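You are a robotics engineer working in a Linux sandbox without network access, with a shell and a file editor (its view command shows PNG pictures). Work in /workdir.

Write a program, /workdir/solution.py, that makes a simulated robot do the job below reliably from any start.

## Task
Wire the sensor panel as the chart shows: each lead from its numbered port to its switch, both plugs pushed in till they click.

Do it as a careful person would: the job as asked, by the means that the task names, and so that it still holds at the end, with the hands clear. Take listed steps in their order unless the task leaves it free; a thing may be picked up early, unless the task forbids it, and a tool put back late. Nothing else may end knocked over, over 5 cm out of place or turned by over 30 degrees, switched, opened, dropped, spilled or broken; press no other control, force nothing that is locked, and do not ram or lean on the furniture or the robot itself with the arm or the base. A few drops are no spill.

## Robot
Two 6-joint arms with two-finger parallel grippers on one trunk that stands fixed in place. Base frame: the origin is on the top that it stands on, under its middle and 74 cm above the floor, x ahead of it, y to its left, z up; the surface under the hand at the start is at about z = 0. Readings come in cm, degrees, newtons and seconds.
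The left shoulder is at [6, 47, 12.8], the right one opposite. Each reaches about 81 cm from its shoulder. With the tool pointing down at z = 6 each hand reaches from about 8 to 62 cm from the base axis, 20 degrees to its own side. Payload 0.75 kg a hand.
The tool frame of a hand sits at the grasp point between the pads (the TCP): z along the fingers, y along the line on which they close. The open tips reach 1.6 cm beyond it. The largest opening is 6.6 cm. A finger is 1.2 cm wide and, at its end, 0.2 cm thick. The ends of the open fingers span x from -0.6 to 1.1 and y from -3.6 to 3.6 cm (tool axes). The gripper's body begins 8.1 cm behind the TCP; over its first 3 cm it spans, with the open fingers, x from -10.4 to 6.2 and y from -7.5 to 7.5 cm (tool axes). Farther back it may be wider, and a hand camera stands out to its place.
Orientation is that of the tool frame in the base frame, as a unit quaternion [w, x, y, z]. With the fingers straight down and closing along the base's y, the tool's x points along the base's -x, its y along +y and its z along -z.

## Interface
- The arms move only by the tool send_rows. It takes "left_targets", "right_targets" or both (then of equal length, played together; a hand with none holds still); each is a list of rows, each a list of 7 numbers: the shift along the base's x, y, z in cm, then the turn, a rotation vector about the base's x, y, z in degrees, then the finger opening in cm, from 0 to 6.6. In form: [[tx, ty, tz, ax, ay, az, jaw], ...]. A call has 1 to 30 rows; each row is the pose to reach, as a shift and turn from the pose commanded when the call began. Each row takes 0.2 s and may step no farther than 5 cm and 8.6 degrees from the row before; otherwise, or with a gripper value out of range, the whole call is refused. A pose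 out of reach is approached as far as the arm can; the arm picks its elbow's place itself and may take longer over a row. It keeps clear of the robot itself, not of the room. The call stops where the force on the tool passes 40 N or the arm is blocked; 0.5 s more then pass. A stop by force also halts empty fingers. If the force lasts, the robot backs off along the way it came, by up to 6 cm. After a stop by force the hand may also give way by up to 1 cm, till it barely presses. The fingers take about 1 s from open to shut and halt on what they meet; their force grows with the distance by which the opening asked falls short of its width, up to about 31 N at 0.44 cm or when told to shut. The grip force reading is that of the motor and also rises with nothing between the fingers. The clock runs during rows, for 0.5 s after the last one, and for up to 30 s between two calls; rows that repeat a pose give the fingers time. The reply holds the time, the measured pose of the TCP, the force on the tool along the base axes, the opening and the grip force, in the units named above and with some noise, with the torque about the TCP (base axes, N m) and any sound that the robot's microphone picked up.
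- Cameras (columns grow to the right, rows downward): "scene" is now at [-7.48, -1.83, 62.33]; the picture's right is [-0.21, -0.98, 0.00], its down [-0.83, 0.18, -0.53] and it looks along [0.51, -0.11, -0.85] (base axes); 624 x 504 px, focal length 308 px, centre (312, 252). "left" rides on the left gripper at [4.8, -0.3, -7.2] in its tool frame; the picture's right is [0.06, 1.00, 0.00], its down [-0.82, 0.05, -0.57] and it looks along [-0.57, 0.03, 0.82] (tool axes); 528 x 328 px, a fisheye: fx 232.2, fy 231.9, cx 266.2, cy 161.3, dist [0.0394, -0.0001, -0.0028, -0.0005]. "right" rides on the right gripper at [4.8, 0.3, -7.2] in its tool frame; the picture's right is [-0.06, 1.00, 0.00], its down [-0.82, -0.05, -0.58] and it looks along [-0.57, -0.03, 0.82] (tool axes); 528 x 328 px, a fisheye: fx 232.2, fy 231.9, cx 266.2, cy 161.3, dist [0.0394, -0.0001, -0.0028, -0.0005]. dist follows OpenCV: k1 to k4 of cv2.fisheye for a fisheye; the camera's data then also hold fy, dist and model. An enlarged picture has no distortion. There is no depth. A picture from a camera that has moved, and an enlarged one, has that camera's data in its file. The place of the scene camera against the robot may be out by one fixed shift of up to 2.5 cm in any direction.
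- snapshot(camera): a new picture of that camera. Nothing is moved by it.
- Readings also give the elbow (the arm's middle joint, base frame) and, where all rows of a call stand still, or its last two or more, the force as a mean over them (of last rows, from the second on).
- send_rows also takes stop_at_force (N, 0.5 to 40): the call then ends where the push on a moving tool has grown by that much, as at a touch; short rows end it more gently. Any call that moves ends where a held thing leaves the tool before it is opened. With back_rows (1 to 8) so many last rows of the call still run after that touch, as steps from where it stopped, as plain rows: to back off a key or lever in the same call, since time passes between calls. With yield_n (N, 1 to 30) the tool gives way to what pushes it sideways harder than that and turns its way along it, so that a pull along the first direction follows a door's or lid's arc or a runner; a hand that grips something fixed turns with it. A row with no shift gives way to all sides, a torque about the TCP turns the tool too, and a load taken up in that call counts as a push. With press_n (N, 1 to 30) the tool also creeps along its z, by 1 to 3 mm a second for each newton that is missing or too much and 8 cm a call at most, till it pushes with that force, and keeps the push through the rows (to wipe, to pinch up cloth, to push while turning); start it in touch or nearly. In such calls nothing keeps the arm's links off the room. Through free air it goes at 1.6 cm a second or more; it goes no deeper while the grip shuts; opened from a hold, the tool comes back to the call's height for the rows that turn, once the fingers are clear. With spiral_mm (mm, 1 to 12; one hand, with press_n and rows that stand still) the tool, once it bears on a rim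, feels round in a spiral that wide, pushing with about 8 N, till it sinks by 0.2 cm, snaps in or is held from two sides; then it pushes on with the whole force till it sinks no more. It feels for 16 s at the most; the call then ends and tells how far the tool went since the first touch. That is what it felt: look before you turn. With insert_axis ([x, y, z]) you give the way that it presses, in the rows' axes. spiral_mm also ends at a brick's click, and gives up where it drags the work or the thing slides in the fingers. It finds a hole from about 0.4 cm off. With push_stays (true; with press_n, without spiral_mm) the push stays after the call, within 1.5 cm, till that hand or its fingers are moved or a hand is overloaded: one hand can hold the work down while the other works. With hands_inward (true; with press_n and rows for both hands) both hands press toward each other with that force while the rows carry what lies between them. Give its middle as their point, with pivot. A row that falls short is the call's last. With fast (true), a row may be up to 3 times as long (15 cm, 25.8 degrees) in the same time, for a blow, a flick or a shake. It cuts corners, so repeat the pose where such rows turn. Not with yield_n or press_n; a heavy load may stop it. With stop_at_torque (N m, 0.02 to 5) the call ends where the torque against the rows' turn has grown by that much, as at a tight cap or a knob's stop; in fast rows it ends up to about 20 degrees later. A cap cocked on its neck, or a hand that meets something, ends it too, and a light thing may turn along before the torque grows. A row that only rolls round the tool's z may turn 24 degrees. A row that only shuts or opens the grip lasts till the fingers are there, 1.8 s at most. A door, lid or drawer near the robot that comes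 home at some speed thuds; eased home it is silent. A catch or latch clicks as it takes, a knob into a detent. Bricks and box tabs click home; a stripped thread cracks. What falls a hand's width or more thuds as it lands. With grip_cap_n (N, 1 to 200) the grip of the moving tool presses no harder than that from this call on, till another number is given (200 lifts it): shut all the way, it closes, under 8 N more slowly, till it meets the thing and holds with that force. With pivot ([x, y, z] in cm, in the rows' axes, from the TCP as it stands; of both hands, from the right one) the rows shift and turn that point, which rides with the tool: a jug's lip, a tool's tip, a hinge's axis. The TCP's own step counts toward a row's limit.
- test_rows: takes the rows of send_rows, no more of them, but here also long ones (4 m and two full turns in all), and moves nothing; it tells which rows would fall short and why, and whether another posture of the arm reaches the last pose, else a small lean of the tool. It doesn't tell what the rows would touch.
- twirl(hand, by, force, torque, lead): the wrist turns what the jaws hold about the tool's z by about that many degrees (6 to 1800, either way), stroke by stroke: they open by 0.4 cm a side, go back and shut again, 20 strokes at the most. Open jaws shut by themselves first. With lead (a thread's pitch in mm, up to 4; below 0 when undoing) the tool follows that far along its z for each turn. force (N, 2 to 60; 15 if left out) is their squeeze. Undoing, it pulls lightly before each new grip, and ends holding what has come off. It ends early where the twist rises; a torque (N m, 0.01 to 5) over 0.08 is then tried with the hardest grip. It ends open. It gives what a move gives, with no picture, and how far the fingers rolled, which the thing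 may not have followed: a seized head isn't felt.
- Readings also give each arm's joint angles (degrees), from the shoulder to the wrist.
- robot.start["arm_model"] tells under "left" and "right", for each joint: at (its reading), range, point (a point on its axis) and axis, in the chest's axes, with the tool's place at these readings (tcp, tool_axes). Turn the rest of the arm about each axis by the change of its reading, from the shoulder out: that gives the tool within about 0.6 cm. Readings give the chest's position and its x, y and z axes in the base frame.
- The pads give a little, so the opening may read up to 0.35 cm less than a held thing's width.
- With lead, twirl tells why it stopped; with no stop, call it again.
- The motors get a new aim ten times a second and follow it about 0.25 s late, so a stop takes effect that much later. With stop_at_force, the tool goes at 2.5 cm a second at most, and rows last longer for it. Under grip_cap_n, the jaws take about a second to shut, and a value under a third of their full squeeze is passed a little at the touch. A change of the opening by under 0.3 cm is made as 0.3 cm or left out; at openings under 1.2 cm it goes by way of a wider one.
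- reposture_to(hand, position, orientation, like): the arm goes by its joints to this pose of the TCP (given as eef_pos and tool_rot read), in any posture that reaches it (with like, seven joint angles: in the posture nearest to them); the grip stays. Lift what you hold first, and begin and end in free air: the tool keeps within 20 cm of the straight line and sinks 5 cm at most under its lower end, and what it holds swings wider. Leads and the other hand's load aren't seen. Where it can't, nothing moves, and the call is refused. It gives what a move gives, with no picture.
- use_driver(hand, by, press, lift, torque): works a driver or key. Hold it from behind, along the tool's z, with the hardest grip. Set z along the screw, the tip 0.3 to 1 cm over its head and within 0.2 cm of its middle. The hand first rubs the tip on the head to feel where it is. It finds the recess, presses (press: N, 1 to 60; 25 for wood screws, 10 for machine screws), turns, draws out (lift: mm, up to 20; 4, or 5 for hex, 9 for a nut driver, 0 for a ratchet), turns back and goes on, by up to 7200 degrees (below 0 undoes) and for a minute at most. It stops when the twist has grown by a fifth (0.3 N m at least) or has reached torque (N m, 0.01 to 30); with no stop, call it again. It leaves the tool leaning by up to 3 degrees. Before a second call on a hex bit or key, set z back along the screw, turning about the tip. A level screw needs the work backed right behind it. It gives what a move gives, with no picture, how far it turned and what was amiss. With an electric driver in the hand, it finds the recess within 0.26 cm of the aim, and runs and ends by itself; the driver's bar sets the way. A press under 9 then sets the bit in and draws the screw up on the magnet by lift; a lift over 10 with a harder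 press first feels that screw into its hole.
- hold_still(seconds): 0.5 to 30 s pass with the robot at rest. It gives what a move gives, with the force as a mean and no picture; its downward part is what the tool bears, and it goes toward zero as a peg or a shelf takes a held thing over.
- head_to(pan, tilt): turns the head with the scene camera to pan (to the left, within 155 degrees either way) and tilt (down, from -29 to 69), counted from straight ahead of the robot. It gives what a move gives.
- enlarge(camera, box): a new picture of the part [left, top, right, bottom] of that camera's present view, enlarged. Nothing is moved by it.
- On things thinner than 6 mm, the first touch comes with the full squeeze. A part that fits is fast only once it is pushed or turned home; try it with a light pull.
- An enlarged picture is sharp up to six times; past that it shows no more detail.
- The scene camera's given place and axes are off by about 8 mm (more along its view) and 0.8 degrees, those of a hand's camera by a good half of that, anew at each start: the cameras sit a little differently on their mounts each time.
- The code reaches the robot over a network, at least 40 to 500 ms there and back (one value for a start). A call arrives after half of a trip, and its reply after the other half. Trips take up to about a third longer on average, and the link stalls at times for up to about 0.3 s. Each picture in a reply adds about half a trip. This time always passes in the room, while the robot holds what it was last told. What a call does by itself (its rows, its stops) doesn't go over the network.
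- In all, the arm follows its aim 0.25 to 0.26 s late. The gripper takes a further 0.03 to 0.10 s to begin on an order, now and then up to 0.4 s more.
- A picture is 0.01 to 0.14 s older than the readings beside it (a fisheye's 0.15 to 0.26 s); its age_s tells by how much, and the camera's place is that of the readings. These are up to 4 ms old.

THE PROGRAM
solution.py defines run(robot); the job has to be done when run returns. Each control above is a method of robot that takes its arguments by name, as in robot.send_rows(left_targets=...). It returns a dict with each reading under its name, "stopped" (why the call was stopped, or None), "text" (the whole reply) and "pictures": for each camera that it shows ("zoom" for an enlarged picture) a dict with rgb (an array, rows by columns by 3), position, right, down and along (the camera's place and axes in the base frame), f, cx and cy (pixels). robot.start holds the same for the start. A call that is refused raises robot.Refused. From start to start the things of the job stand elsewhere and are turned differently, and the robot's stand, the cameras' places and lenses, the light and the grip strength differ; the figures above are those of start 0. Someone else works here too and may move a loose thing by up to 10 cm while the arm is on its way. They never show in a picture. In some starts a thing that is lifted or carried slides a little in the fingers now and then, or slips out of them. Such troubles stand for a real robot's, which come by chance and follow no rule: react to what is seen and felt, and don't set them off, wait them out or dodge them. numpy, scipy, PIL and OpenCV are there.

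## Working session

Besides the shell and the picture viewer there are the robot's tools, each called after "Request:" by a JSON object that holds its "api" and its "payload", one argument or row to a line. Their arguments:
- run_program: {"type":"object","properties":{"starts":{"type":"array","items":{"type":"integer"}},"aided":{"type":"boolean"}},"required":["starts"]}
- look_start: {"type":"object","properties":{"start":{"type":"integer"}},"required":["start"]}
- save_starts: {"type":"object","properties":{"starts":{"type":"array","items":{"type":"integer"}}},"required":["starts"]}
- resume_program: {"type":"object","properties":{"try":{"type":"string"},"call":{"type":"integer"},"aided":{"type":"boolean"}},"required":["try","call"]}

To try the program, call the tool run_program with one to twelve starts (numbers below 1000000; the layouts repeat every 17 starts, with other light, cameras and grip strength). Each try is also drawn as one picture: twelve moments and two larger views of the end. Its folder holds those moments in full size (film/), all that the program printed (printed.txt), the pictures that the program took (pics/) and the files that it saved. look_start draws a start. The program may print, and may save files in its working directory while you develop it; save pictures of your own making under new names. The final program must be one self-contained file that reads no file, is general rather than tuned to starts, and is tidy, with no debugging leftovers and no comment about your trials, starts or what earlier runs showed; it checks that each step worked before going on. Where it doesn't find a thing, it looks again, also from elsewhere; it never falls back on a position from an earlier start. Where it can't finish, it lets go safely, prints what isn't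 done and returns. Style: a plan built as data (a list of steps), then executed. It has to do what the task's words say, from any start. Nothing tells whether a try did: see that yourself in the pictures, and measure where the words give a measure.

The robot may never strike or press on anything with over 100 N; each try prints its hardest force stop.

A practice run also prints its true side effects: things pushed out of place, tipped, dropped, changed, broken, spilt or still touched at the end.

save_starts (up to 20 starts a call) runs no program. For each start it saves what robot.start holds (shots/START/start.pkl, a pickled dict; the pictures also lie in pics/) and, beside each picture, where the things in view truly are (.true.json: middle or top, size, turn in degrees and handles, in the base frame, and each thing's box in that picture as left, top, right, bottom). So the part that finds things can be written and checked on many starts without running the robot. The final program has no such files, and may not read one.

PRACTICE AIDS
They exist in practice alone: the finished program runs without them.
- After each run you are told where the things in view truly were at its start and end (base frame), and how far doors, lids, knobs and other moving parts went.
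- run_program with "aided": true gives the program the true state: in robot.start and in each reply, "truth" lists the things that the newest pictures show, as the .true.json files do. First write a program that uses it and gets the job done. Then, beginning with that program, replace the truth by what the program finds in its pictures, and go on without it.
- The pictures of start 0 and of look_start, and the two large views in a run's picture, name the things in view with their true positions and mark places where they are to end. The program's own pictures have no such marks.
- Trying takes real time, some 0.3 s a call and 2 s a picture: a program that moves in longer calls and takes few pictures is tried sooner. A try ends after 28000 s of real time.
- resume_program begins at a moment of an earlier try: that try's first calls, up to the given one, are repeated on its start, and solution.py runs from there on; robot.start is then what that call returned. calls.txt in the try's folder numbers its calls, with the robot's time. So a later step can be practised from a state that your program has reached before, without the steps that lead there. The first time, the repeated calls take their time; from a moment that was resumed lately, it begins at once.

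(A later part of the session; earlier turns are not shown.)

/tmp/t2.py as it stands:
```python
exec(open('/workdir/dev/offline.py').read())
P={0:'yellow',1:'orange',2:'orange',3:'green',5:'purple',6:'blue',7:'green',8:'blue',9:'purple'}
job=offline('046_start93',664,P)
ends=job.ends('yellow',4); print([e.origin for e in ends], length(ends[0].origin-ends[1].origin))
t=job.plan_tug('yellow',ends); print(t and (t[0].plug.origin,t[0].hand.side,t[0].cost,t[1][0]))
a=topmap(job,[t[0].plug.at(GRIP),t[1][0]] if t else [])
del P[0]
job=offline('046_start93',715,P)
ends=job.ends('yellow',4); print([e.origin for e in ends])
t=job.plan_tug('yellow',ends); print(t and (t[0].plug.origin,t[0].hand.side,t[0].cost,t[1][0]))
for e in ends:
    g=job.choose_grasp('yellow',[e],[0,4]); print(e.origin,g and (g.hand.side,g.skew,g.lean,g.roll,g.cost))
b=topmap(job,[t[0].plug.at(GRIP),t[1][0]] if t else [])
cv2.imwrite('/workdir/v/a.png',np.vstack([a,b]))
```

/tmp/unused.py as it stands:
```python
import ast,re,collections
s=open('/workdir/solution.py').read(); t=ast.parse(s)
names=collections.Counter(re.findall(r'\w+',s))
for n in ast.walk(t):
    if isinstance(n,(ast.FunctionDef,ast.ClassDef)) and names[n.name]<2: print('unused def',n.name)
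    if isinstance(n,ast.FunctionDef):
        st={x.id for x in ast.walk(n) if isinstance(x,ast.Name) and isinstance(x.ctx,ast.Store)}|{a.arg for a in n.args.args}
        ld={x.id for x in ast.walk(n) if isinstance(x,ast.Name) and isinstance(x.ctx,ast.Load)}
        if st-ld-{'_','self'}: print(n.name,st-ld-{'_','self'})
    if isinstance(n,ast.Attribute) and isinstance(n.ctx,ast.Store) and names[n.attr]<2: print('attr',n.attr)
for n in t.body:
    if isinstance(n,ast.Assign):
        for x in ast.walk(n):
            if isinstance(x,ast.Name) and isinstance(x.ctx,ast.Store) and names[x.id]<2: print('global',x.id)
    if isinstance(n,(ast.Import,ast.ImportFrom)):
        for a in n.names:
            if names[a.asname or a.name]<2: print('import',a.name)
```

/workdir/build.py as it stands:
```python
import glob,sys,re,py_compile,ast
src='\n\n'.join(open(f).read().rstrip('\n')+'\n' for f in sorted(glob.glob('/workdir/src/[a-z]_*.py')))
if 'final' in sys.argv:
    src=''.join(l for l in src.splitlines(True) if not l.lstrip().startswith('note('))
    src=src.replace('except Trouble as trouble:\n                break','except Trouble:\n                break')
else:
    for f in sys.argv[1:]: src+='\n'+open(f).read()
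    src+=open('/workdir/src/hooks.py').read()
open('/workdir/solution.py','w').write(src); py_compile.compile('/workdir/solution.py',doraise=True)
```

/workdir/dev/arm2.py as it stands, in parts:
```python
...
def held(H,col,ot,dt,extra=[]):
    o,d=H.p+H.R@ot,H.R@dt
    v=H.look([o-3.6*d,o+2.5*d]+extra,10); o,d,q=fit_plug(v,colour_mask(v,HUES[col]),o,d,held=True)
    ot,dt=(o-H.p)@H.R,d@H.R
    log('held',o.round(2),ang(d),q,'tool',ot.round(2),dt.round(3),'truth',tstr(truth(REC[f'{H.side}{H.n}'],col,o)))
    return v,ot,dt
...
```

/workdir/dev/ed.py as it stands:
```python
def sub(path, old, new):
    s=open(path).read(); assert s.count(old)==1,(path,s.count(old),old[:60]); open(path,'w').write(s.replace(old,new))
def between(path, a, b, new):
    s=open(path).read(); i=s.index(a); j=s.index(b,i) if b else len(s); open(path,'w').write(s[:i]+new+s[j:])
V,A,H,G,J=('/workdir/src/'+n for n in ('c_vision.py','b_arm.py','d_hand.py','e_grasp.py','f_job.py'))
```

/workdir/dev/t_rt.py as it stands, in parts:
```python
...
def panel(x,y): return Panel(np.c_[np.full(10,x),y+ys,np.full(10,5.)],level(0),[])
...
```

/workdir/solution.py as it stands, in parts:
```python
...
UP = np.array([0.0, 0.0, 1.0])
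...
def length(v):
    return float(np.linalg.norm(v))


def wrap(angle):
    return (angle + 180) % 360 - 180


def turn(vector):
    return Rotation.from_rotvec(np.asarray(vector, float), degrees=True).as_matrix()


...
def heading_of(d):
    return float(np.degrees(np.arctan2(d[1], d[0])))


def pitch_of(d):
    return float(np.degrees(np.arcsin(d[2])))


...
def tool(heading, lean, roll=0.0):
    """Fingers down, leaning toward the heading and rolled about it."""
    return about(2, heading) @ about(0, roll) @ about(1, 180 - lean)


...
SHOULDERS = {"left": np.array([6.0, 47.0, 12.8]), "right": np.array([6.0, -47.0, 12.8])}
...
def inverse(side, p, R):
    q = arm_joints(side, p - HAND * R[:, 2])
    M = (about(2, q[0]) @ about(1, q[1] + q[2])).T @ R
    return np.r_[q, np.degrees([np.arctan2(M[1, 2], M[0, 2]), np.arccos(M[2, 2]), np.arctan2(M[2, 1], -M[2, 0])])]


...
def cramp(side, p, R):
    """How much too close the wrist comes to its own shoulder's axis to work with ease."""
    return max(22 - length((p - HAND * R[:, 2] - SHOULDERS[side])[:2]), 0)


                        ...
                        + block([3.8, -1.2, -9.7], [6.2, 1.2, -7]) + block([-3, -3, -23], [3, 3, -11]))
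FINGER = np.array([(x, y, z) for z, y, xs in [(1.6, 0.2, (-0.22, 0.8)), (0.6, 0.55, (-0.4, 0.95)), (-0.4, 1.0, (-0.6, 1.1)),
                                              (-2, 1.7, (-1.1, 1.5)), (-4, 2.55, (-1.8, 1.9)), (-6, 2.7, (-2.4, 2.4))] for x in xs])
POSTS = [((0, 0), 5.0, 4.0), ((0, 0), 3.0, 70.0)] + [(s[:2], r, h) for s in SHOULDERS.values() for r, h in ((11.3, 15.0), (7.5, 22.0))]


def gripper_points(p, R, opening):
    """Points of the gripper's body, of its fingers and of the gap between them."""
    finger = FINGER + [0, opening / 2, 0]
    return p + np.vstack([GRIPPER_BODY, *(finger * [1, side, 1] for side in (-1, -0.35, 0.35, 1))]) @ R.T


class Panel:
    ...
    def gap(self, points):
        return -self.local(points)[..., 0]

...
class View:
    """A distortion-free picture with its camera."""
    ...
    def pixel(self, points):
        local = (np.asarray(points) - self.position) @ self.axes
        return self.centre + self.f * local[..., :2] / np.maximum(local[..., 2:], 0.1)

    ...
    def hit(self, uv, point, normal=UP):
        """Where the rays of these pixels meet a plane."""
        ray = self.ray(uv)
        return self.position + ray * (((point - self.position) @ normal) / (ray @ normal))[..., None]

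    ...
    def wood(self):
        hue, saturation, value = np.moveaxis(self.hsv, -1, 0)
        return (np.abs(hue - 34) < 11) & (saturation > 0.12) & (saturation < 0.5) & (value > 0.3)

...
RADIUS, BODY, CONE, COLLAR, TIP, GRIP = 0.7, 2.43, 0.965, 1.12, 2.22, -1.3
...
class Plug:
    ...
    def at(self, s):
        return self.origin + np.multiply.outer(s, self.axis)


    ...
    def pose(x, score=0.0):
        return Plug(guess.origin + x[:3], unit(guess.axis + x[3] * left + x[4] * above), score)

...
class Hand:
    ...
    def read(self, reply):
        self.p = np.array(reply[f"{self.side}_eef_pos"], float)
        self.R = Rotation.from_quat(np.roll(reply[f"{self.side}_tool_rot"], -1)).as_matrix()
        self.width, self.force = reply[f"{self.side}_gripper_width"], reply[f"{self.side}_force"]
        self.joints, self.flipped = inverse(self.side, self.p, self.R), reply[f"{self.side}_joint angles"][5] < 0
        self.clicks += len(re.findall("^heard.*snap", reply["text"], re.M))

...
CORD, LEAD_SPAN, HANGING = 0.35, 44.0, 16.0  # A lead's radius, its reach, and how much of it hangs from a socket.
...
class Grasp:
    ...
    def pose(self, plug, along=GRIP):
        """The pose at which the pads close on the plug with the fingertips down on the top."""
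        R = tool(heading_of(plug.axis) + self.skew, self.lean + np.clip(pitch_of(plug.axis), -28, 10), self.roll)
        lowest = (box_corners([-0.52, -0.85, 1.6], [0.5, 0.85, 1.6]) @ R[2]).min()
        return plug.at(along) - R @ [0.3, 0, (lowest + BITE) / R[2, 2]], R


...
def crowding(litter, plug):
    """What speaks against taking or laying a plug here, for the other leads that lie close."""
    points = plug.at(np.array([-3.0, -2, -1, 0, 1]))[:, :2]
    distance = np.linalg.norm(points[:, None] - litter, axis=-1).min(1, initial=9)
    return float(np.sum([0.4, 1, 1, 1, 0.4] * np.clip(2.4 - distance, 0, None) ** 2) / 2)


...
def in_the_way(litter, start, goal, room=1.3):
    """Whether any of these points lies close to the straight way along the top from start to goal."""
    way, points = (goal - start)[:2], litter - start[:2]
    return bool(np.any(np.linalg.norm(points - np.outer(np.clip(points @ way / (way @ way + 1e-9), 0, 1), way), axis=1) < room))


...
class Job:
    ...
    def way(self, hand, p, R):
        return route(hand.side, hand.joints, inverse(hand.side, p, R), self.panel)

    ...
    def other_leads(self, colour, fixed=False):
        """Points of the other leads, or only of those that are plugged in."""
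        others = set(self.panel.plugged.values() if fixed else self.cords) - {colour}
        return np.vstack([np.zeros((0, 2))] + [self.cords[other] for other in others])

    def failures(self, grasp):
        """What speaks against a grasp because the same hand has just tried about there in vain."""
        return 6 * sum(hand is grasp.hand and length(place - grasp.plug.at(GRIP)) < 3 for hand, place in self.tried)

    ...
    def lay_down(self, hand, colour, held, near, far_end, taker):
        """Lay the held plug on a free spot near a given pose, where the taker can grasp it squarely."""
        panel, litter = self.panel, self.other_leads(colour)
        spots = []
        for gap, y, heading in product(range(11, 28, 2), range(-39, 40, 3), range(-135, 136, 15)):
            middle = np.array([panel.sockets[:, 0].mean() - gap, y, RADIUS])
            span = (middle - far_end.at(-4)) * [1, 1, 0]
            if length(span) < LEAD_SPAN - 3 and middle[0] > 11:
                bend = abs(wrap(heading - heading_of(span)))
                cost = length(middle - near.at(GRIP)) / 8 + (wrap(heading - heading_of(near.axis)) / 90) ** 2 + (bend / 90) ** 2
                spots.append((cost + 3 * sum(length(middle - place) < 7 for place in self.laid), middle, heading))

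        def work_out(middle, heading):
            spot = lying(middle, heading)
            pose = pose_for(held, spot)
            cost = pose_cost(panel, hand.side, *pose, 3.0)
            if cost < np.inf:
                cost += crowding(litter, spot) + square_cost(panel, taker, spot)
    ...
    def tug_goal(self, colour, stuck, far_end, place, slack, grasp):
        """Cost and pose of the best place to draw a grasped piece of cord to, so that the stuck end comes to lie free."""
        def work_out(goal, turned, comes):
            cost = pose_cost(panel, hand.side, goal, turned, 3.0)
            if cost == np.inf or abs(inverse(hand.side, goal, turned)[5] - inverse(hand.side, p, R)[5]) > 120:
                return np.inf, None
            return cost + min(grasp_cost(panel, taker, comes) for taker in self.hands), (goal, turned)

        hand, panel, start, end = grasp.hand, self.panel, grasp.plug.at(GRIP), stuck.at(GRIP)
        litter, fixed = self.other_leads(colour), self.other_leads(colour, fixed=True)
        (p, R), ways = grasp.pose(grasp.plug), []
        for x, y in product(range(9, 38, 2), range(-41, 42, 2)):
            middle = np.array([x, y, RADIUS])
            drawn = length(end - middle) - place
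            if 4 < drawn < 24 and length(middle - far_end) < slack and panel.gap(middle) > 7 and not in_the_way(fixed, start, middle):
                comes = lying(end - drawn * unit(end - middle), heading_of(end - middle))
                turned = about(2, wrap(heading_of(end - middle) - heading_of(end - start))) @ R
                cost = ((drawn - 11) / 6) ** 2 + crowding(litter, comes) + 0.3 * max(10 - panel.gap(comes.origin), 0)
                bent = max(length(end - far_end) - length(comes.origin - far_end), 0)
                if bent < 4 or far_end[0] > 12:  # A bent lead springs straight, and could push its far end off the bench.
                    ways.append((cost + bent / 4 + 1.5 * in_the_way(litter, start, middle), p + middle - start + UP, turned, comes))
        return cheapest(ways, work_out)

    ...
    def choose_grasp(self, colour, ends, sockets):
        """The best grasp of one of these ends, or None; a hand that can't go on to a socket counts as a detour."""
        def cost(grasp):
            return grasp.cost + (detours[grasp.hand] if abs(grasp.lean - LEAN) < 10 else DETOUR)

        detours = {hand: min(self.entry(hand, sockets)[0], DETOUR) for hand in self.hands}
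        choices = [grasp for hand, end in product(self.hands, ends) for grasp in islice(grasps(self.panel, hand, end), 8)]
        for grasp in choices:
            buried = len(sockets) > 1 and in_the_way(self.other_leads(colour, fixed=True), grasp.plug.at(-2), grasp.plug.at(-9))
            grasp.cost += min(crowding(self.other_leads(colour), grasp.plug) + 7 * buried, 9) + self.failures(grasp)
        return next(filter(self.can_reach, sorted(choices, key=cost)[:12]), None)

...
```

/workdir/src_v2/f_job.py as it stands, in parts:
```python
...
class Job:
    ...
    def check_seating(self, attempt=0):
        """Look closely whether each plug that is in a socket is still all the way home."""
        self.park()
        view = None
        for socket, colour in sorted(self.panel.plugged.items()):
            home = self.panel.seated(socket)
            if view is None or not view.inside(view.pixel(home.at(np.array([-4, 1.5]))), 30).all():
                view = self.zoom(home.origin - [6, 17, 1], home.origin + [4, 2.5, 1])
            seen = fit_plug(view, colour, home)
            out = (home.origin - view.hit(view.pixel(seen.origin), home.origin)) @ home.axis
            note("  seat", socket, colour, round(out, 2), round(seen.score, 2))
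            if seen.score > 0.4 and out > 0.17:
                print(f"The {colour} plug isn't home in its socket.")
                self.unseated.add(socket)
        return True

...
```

View /workdir/v/a.png

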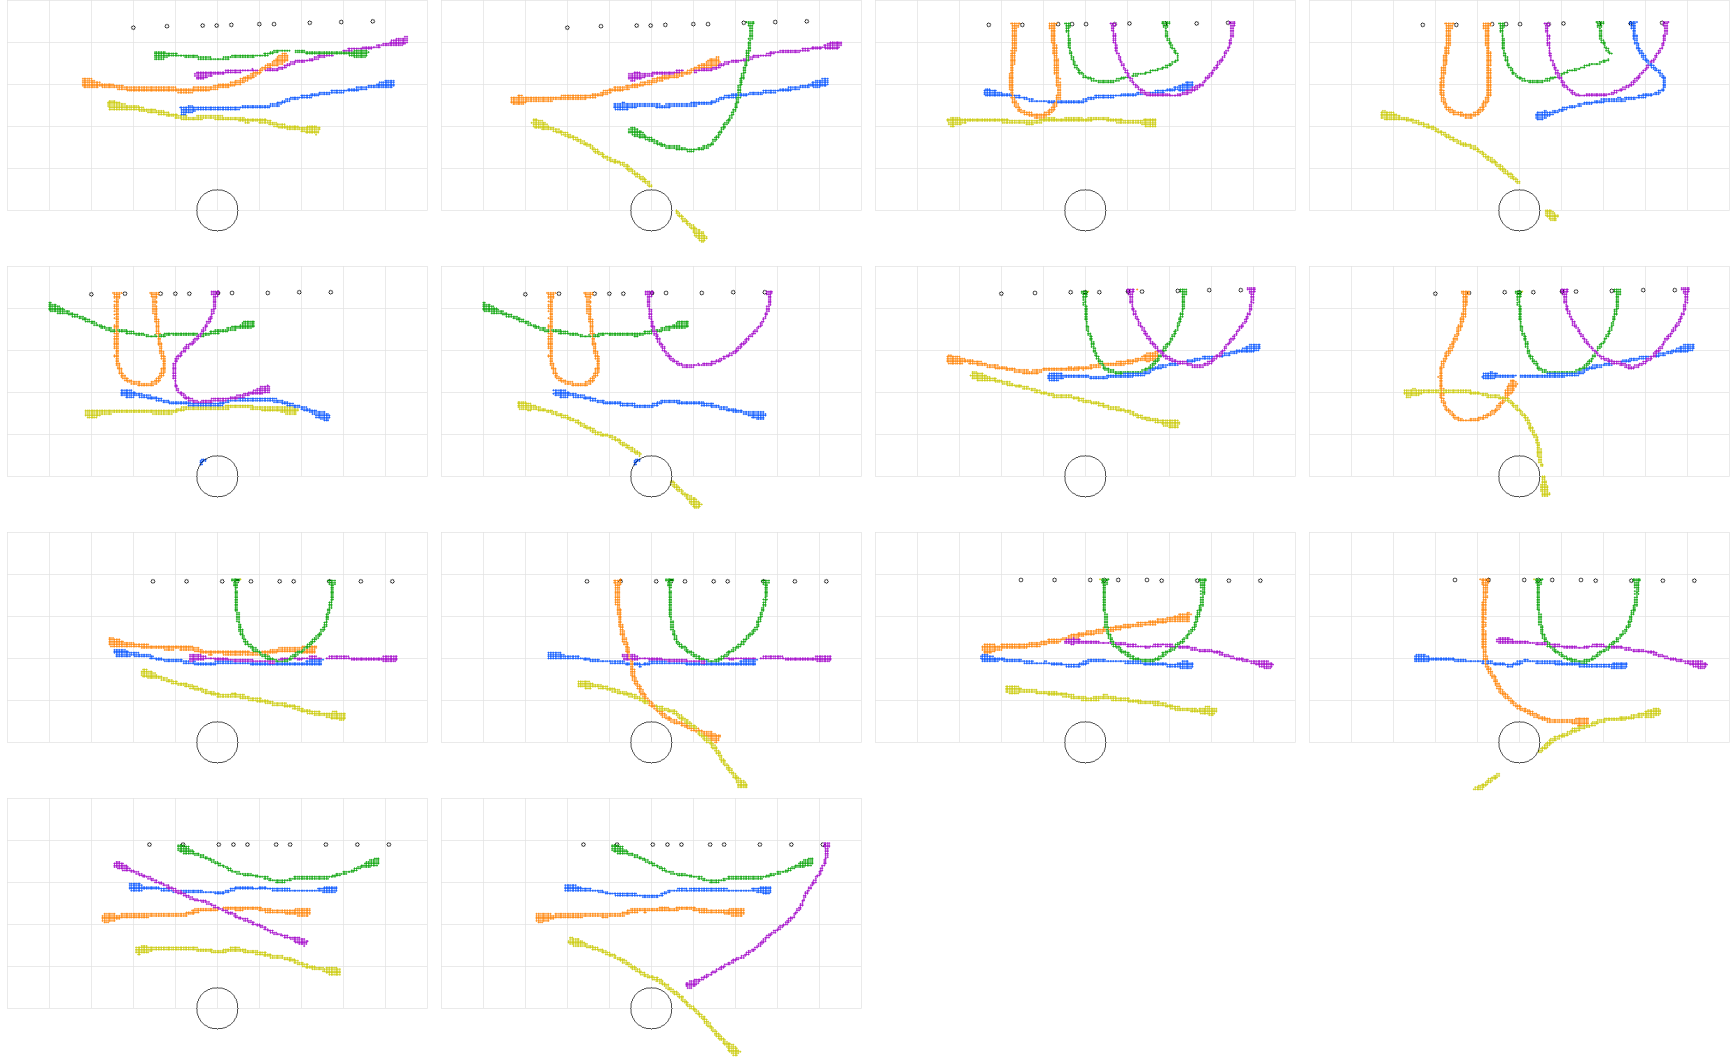

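```bash
cd /workdir && awk '{ if (length($0)>126) print NR" ("length($0)"): "$0 }' solution.py
```

```text
149 (132):                                               (-2, 1.7, (-1.1, 1.5)), (-4, 2.55, (-1.8, 1.9)), (-6, 2.7, (-2.4, 2.4))] for x in xs])
150 (135): POSTS = [((0, 0), 5.0, 4.0), ((0, 0), 3.0, 70.0)] + [(s[:2], r, h) for s in SHOULDERS.values() for r, h in ((11.3, 15.0), (7.5, 22.0))]
214 (146):         path = [np.r_[arm_joints(side, a + t * (b - a) + np.sin(np.pi * t) * bow), start[3:] + (t + pace * np.sin(np.pi * t)) * (end - start)[3:]]
280 (129):             least = np.clip(np.median(np.r_[0.35, saturation[self.wood()]]) + 0.22, 0.47, 0.58) - 0.018 * np.clip(hue - 49, 0, 9)
437 (152):         fits += [refined(x + np.r_[depth * ray, 0, tilt], (5, 3, 2, 2)) for depth in (-0.3, -0.15, 0, 0.15, 0.3) for tilt in np.radians([-3, -1, 1, 3])]
558 (127):     holes = [hole for hole in view.hit(view.pixel(find_holes(view, centre)), centre, home.axis) if length(hole - centre) < 0.5]
649 (136):         corners = np.array([(u[k], v[k]) for k in (np.argmin(u + v), np.argmax(u - v), np.argmax(u + v), np.argmin(u - v))], np.float32)
776 (128):         path = [inverse(self.side, self.p + t * (p - self.p), turn(t * spin) @ self.R) for t in np.arange(1, count + 1) / count]
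793 (133):         self.play([*np.linspace(self.aim, behind, count + 1)[1:], *(behind + t * (aim - behind) for t in (0, 0.45, 0.8, 1, 1))], jaw)
799 (133):         self.read(self.robot.reposture_to(hand=self.side, position=p.tolist(), orientation=orientation.tolist(), like=like.tolist()))
834 (127):             if lag > min(least_lag + 0.45, 0.8) or force > 22 or (lag > least_lag + 0.15 and force > min(least_force + 4, 11)):
887 (143):                *product((-20, 20, -32, 32), (35, 42), (-22, 22)), *product((0, -20, 20), (-12, -24), (0,))], key=lambda way: awkwardness(*way))
941 (129):     costs = sorted(awkwardness(way.skew, way.lean, way.roll) + pose_cost(panel, hand.side, *way.pose(plug), 3.0) for way in ways)
962 (138):     return 17 < pitch_of(held.axis) < 39 and abs(held.axis[1]) < 0.15 and grip[2] < 1.6 and -2.3 < (grip - held.origin) @ held.axis < -0.2
972 (129):         reach = min(leeway(inverse(hand.side, p + step, R)) for step in (0 * UP, (TRAVEL_HEIGHT - p[2]) * UP - 7 * panel.normal))
1000 (128):     """Of ways given as (cost, *details), the best as (cost, result); work_out(*details) gives a further cost and the result."""
1014 (128):     return bool(np.any(np.linalg.norm(points - np.outer(np.clip(points @ way / (way @ way + 1e-9), 0, 1), way), axis=1) < room))
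1083 (130):         down = [inverse(hand.side, place, R) for place in (lifted(self.panel, p, p[2] + 6.3), approach(self.panel, p, R, 2.8), p)]
1163 (128):             self.gaze, self.scene = gaze, View(self.robot.snapshot(camera="scene")["pictures"]["scene"], gains=self.scene_gains)
1170 (130):                 self.travel(hand, np.array([x, side * y, TRAVEL_HEIGHT + attempt]), tool(side * (heading - 5 * attempt), 0), WIDE)
1212 (132):             offsets = [centre - sockets[k] for centre, _, k in sockets_in(view, middle, normal, self.panel.labels) if k is not None]
1264 (134):                 outs[socket] = (home.origin - view.hit(view.pixel(seen.origin), home.origin)) @ home.axis if seen.score > 0.4 else TIP
1268 (135):             self.unseated = {socket for socket, out in outs.items() if out - usual > (0.08 if changes[socket] - drift > 0.12 else 0.2)}
1318 (130):         """Take a plug from the top or out of a socket and lift it; gives its pose in the hand. If wary, a crossed one is left."""
1384 (132):         span = np.array([max(18, self.panel.sockets[:, 0].mean() - 18), p[1] - 30 * np.sign(shoulder[1]), 0]) - shoulder * [1, 1, 0]
1389 (132):         hand.sweep([inverse(hand.side, top + (p - top) * [np.sin(a), np.sin(a), 1 - np.cos(a)], turn(spin * a * 2 / np.pi) @ turned)
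1401 (128):                 cost = length(middle - near.at(GRIP)) / 8 + (wrap(heading - heading_of(near.axis)) / 90) ** 2 + (bend / 90) ** 2
1441 (134):             if 4 < drawn < 24 and length(middle - far_end) < slack and panel.gap(middle) > 7 and not in_the_way(fixed, start, middle):
1447 (132):                     ways.append((cost + bent / 4 + 1.5 * in_the_way(litter, start, middle), p + middle - start + UP, turned, comes))
1461 (127):                 slack = np.inf if other.origin[2] < 3 else (back[np.abs(arc - place) < 0.8] + 2).min(initial=LEAD_SPAN - place)
1465 (128):                         cost = extra + abs(place - 7) / 4 + cramp(hand.side, *grasp.pose(turned)) / 2 + crowding(litter, turned)
1596 (128):             buried = len(sockets) > 1 and in_the_way(self.other_leads(colour, fixed=True), grasp.plug.at(-2), grasp.plug.at(-9))
```

```bash
cd /workdir && cp solution.py /tmp/before.py && cat > /tmp/e.py <<'E'
exec(open('dev/ed.py').read())
def brk(path, before, after, indent):
    sub(path, before+' '+after, before+'\n'+' '*indent+after)
between(A,'FINGER = np.array(','\n\n\ndef gripper_points','''FINGER = np.array([(x, y, z)
                   for z, y, xs in [(1.6, 0.2, (-0.22, 0.8)), (0.6, 0.55, (-0.4, 0.95)), (-0.4, 1.0, (-0.6, 1.1)),
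                                    (-2, 1.7, (-1.1, 1.5)), (-4, 2.55, (-1.8, 1.9)), (-6, 2.7, (-2.4, 2.4))] for x in xs])
POSTS = ([((0, 0), 5.0, 4.0), ((0, 0), 3.0, 70.0)]
         + [(s[:2], r, h) for s in SHOULDERS.values() for r, h in ((11.3, 15.0), (7.5, 22.0))])''')
brk(A,'np.sin(np.pi * t) * bow),','start[3:] + (t',22)
sub(V,'least = np.clip(np.median(np.r_[0.35, saturation[self.wood()]]) + 0.22, 0.47, 0.58) - 0.018 * np.clip(hue - 49, 0, 9)',
 'least = (np.clip(np.median(np.r_[0.35, saturation[self.wood()]]) + 0.22, 0.47, 0.58)\n                     - 0.018 * np.clip(hue - 49, 0, 9))')
brk(V,'(5, 3, 2, 2))','for depth in (-0.3',17)
brk(V,'centre, home.axis)','if length(hole - centre) < 0.5]',13)
brk(V,'np.argmin(u - v))],','np.float32)',27)
brk(H,'turn(t * spin) @ self.R)','for t in np.arange',16)
brk(H,'count + 1)[1:],','*(behind + t',19)
brk(H,'position=p.tolist(),','orientation=orientation',42)
sub(H,'if lag > min(least_lag + 0.45, 0.8) or force > 22 or (lag > least_lag + 0.15 and force > min(least_force + 4, 11)):',
 'if (lag > min(least_lag + 0.45, 0.8) or force > 22\n                    or (lag > least_lag + 0.15 and force > min(least_force + 4, 11))):')
brk(G,'(-12, -24), (0,))],','key=lambda way: awk',14)
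brk(G,'*way.pose(plug), 3.0)','for way in ways)',19)
sub(G,'return 17 < pitch_of(held.axis) < 39 and abs(held.axis[1]) < 0.15 and grip[2] < 1.6 and -2.3 < (grip - held.origin) @ held.axis < -0.2',
 'return (17 < pitch_of(held.axis) < 39 and abs(held.axis[1]) < 0.15\n            and grip[2] < 1.6 and -2.3 < (grip - held.origin) @ held.axis < -0.2)')
brk(G,'p + step, R))','for step in (0 * UP',20)
sub(G,'"""Of ways given as (cost, *details), the best as (cost, result); work_out(*details) gives a further cost and the result."""',
 '"""The best of ways given as (cost, *details), as (cost, result); work_out(*details) adds a cost and a result."""')
sub(G,'''    return bool(np.any(np.linalg.norm(points - np.outer(np.clip(points @ way / (way @ way + 1e-9), 0, 1), way), axis=1) < room))''',
'''    nearest = np.outer(np.clip(points @ way / (way @ way + 1e-9), 0, 1), way)
    return bool(np.any(np.linalg.norm(points - nearest, axis=1) < room))''')
brk(J,'down = [inverse(hand.side, place, R)','for place in',16)
sub(J,'''            self.gaze, self.scene = gaze, View(self.robot.snapshot(camera="scene")["pictures"]["scene"], gains=self.scene_gains)''',
'''            self.scene = View(self.robot.snapshot(camera="scene")["pictures"]["scene"], gains=self.scene_gains)
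            self.gaze = gaze''')
brk(J,'TRAVEL_HEIGHT + attempt]),','tool(side',28)
brk(J,'offsets = [centre - sockets[k]','for centre, _, k in',23)
sub(J,'''                outs[socket] = (home.origin - view.hit(view.pixel(seen.origin), home.origin)) @ home.axis if seen.score > 0.4 else TIP''',
'''                out = (home.origin - view.hit(view.pixel(seen.origin), home.origin)) @ home.axis
                outs[socket] = out if seen.score > 0.4 else TIP''')
brk(J,'for socket, out in outs.items()','if out - usual',29)
sub(J,'"""Take a plug from the top or out of a socket and lift it; gives its pose in the hand. If wary, a crossed one is left."""',
 '"""Lift a plug from the top or out of a socket; gives its pose in the hand. If wary, a crossed one is left."""')
sub(J,'''        span = np.array([max(18, self.panel.sockets[:, 0].mean() - 18), p[1] - 30 * np.sign(shoulder[1]), 0]) - shoulder * [1, 1, 0]''',
'''        spot = np.array([max(18, self.panel.sockets[:, 0].mean() - 18), p[1] - 30 * np.sign(shoulder[1]), 0])
        span = spot - shoulder * [1, 1, 0]''')
brk(J,'1 - np.cos(a)],','turn(spin',28)
sub(J,'''                bend = abs(wrap(heading - heading_of(span)))
                cost = length(middle - near.at(GRIP)) / 8 + (wrap(heading - heading_of(near.axis)) / 90) ** 2 + (bend / 90) ** 2''',
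'''                bend, twist = wrap(heading - heading_of(span)), wrap(heading - heading_of(near.axis))
                cost = length(middle - near.at(GRIP)) / 8 + (twist / 90) ** 2 + (bend / 90) ** 2''')
sub(J,'if 4 < drawn < 24 and length(middle - far_end) < slack and panel.gap(middle) > 7 and not in_the_way(fixed, start, middle):',
 'if (4 < drawn < 24 and length(middle - far_end) < slack\n                    and panel.gap(middle) > 7 and not in_the_way(fixed, start, middle)):')
sub(J,'''                    ways.append((cost + bent / 4 + 1.5 * in_the_way(litter, start, middle), p + middle - start + UP, turned, comes))''',
'''                    cost += bent / 4 + 1.5 * in_the_way(litter, start, middle)
                    ways.append((cost, p + middle - start + UP, turned, comes))''')
sub(J,'''                slack = np.inf if other.origin[2] < 3 else (back[np.abs(arc - place) < 0.8] + 2).min(initial=LEAD_SPAN - place)''',
'''                rest = (back[np.abs(arc - place) < 0.8] + 2).min(initial=LEAD_SPAN - place)
                slack = np.inf if other.origin[2] < 3 else rest''')
sub(J,'''                        cost = extra + abs(place - 7) / 4 + cramp(hand.side, *grasp.pose(turned)) / 2 + crowding(litter, turned)
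                        ways.append((cost + grasp.cost + self.failures(grasp), grasp, stuck, other.at(GRIP), place, slack))''',
'''                        cost = extra + abs(place - 7) / 4 + cramp(hand.side, *grasp.pose(turned)) / 2
                        cost += crowding(litter, turned) + grasp.cost + self.failures(grasp)
                        ways.append((cost, grasp, stuck, other.at(GRIP), place, slack))''')
sub(J,'''        for grasp in choices:
            buried = len(sockets) > 1 and in_the_way(self.other_leads(colour, fixed=True), grasp.plug.at(-2), grasp.plug.at(-9))
            grasp.cost += min(crowding(self.other_leads(colour), grasp.plug) + 7 * buried, 9) + self.failures(grasp)''',
'''        litter, fixed = self.other_leads(colour), self.other_leads(colour, fixed=True)
        for grasp in choices:
            buried = len(sockets) > 1 and in_the_way(fixed, grasp.plug.at(-2), grasp.plug.at(-9))
            grasp.cost += min(crowding(litter, grasp.plug) + 7 * buried, 9) + self.failures(grasp)''')
E
python3 /tmp/e.py && python3 build.py final && awk '{ if (length($0)>126) print NR" ("length($0)"): "$0 }' solution.py; python3 /tmp/unused.py; diff <(python3 -c "import ast;print(ast.unparse(ast.parse(open('/tmp/before.py').read())))") <(python3 -c "import ast;print(ast.unparse(ast.parse(open('/workdir/solution.py').read())))") | cut -c1-200; python3 /tmp/t2.py
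```

```text
unused def run
865c865
<     """Of ways given as (cost, *details), the best as (cost, result); work_out(*details) gives a further cost and the result."""
---
>     """The best of ways given as (cost, *details), as (cost, result); work_out(*details) adds a cost and a result."""
878c878,879
<     return bool(np.any(np.linalg.norm(points - np.outer(np.clip(points @ way / (way @ way + 1e-09), 0, 1), way), axis=1) < room))
---
>     nearest = np.outer(np.clip(points @ way / (way @ way + 1e-09), 0, 1), way)
>     return bool(np.any(np.linalg.norm(points - nearest, axis=1) < room))
1015c1016,1017
<             self.gaze, self.scene = (gaze, View(self.robot.snapshot(camera='scene')['pictures']['scene'], gains=self.scene_gains))
---
>             self.scene = View(self.robot.snapshot(camera='scene')['pictures']['scene'], gains=self.scene_gains)
>             self.gaze = gaze
1115c1117,1118
<                 outs[socket] = (home.origin - view.hit(view.pixel(seen.origin), home.origin)) @ home.axis if seen.score > 0.4 else TIP
---
>                 out = (home.origin - view.hit(view.pixel(seen.origin), home.origin)) @ home.axis
>                 outs[socket] = out if seen.score > 0.4 else TIP
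1167c1170
<         """Take a plug from the top or out of a socket and lift it; gives its pose in the hand. If wary, a crossed one is left."""
---
>         """Lift a plug from the top or out of a socket; gives its pose in the hand. If wary, a crossed one is left."""
1233c1236,1237
<         span = np.array([max(18, self.panel.sockets[:, 0].mean() - 18), p[1] - 30 * np.sign(shoulder[1]), 0]) - shoulder * [1, 1, 0]
---
>         spot = np.array([max(18, self.panel.sockets[:, 0].mean() - 18), p[1] - 30 * np.sign(shoulder[1]), 0])
>         span = spot - shoulder * [1, 1, 0]
1248,1249c1252,1253
<                 bend = abs(wrap(heading - heading_of(span)))
<                 cost = length(middle - near.at(GRIP)) / 8 + (wrap(heading - heading_of(near.axis)) / 90) ** 2 + (bend / 90) ** 2
---
>                 bend, twist = (wrap(heading - heading_of(span)), wrap(heading - heading_of(near.axis)))
>                 cost = length(middle - near.at(GRIP)) / 8 + (twist / 90) ** 2 + (bend / 90) ** 2
1294c1298,1299
<                     ways.append((cost + bent / 4 + 1.5 * in_the_way(litter, start, middle), p + middle - start + UP, turned, comes))
---
>                     cost += bent / 4 + 1.5 * in_the_way(litter, start, middle)
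>                     ways.append((cost, p + middle - start + UP, turned, comes))
1308c1313,1314
<                 slack = np.inf if other.origin[2] < 3 else (back[np.abs(arc - place) < 0.8] + 2).min(initial=LEAD_SPAN - place)
---
>                 rest = (back[np.abs(arc - place) < 0.8] + 2).min(initial=LEAD_SPAN - place)
>                 slack = np.inf if other.origin[2] < 3 else rest
1312,1313c1318,1320
<                         cost = extra + abs(place - 7) / 4 + cramp(hand.side, *grasp.pose(turned)) / 2 + crowding(litter, turned)
<                         ways.append((cost + grasp.cost + self.failures(grasp), grasp, stuck, other.at(GRIP), place, slack))
---
>                         cost = extra + abs(place - 7) / 4 + cramp(hand.side, *grasp.pose(turned)) / 2
>                         cost += crowding(litter, turned) + grasp.cost + self.failures(grasp)
>                         ways.append((cost, grasp, stuck, other.at(GRIP), place, slack))
1439a1447
>         litter, fixed = (self.other_leads(colour), self.other_leads(colour, fixed=True))
1441,1442c1449,1450
<             buried = len(sockets) > 1 and in_the_way(self.other_leads(colour, fixed=True), grasp.plug.at(-2), grasp.plug.at(-9))
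<             grasp.cost += min(crowding(self.other_leads(colour), grasp.plug) + 7 * buried, 9) + self.failures(grasp)
---
>             buried = len(sockets) > 1 and in_the_way(fixed, grasp.plug.at(-2), grasp.plug.at(-9))
>             grasp.cost += min(crowding(litter, grasp.plug) + 7 * buried, 9) + self.failures(grasp)
[array([-3.31, -6.85,  0.7 ]), array([38.25, 16.21,  5.  ])] 47.71871224776889
(array([7.4, 2.5, 0.7]), 'left', 0.48999999999999994, array([23.22, 15.17,  2.62]))
[array([ 25.23, -32.21,   0.7 ]), array([4.8 , 4.97, 0.7 ])]
(array([ 16.81, -29.92,   0.7 ]), 'right', np.float64(1.0182201566878386e-05), array([ 10.87, -24.9 ,   2.64]))
[ 25.23 -32.21   0.7 ] ('right', 0, 22, 0, 9.36)
[4.8  4.97 0.7 ] ('left', -10, 22, -8, np.float64(4.4914139963760125))
```

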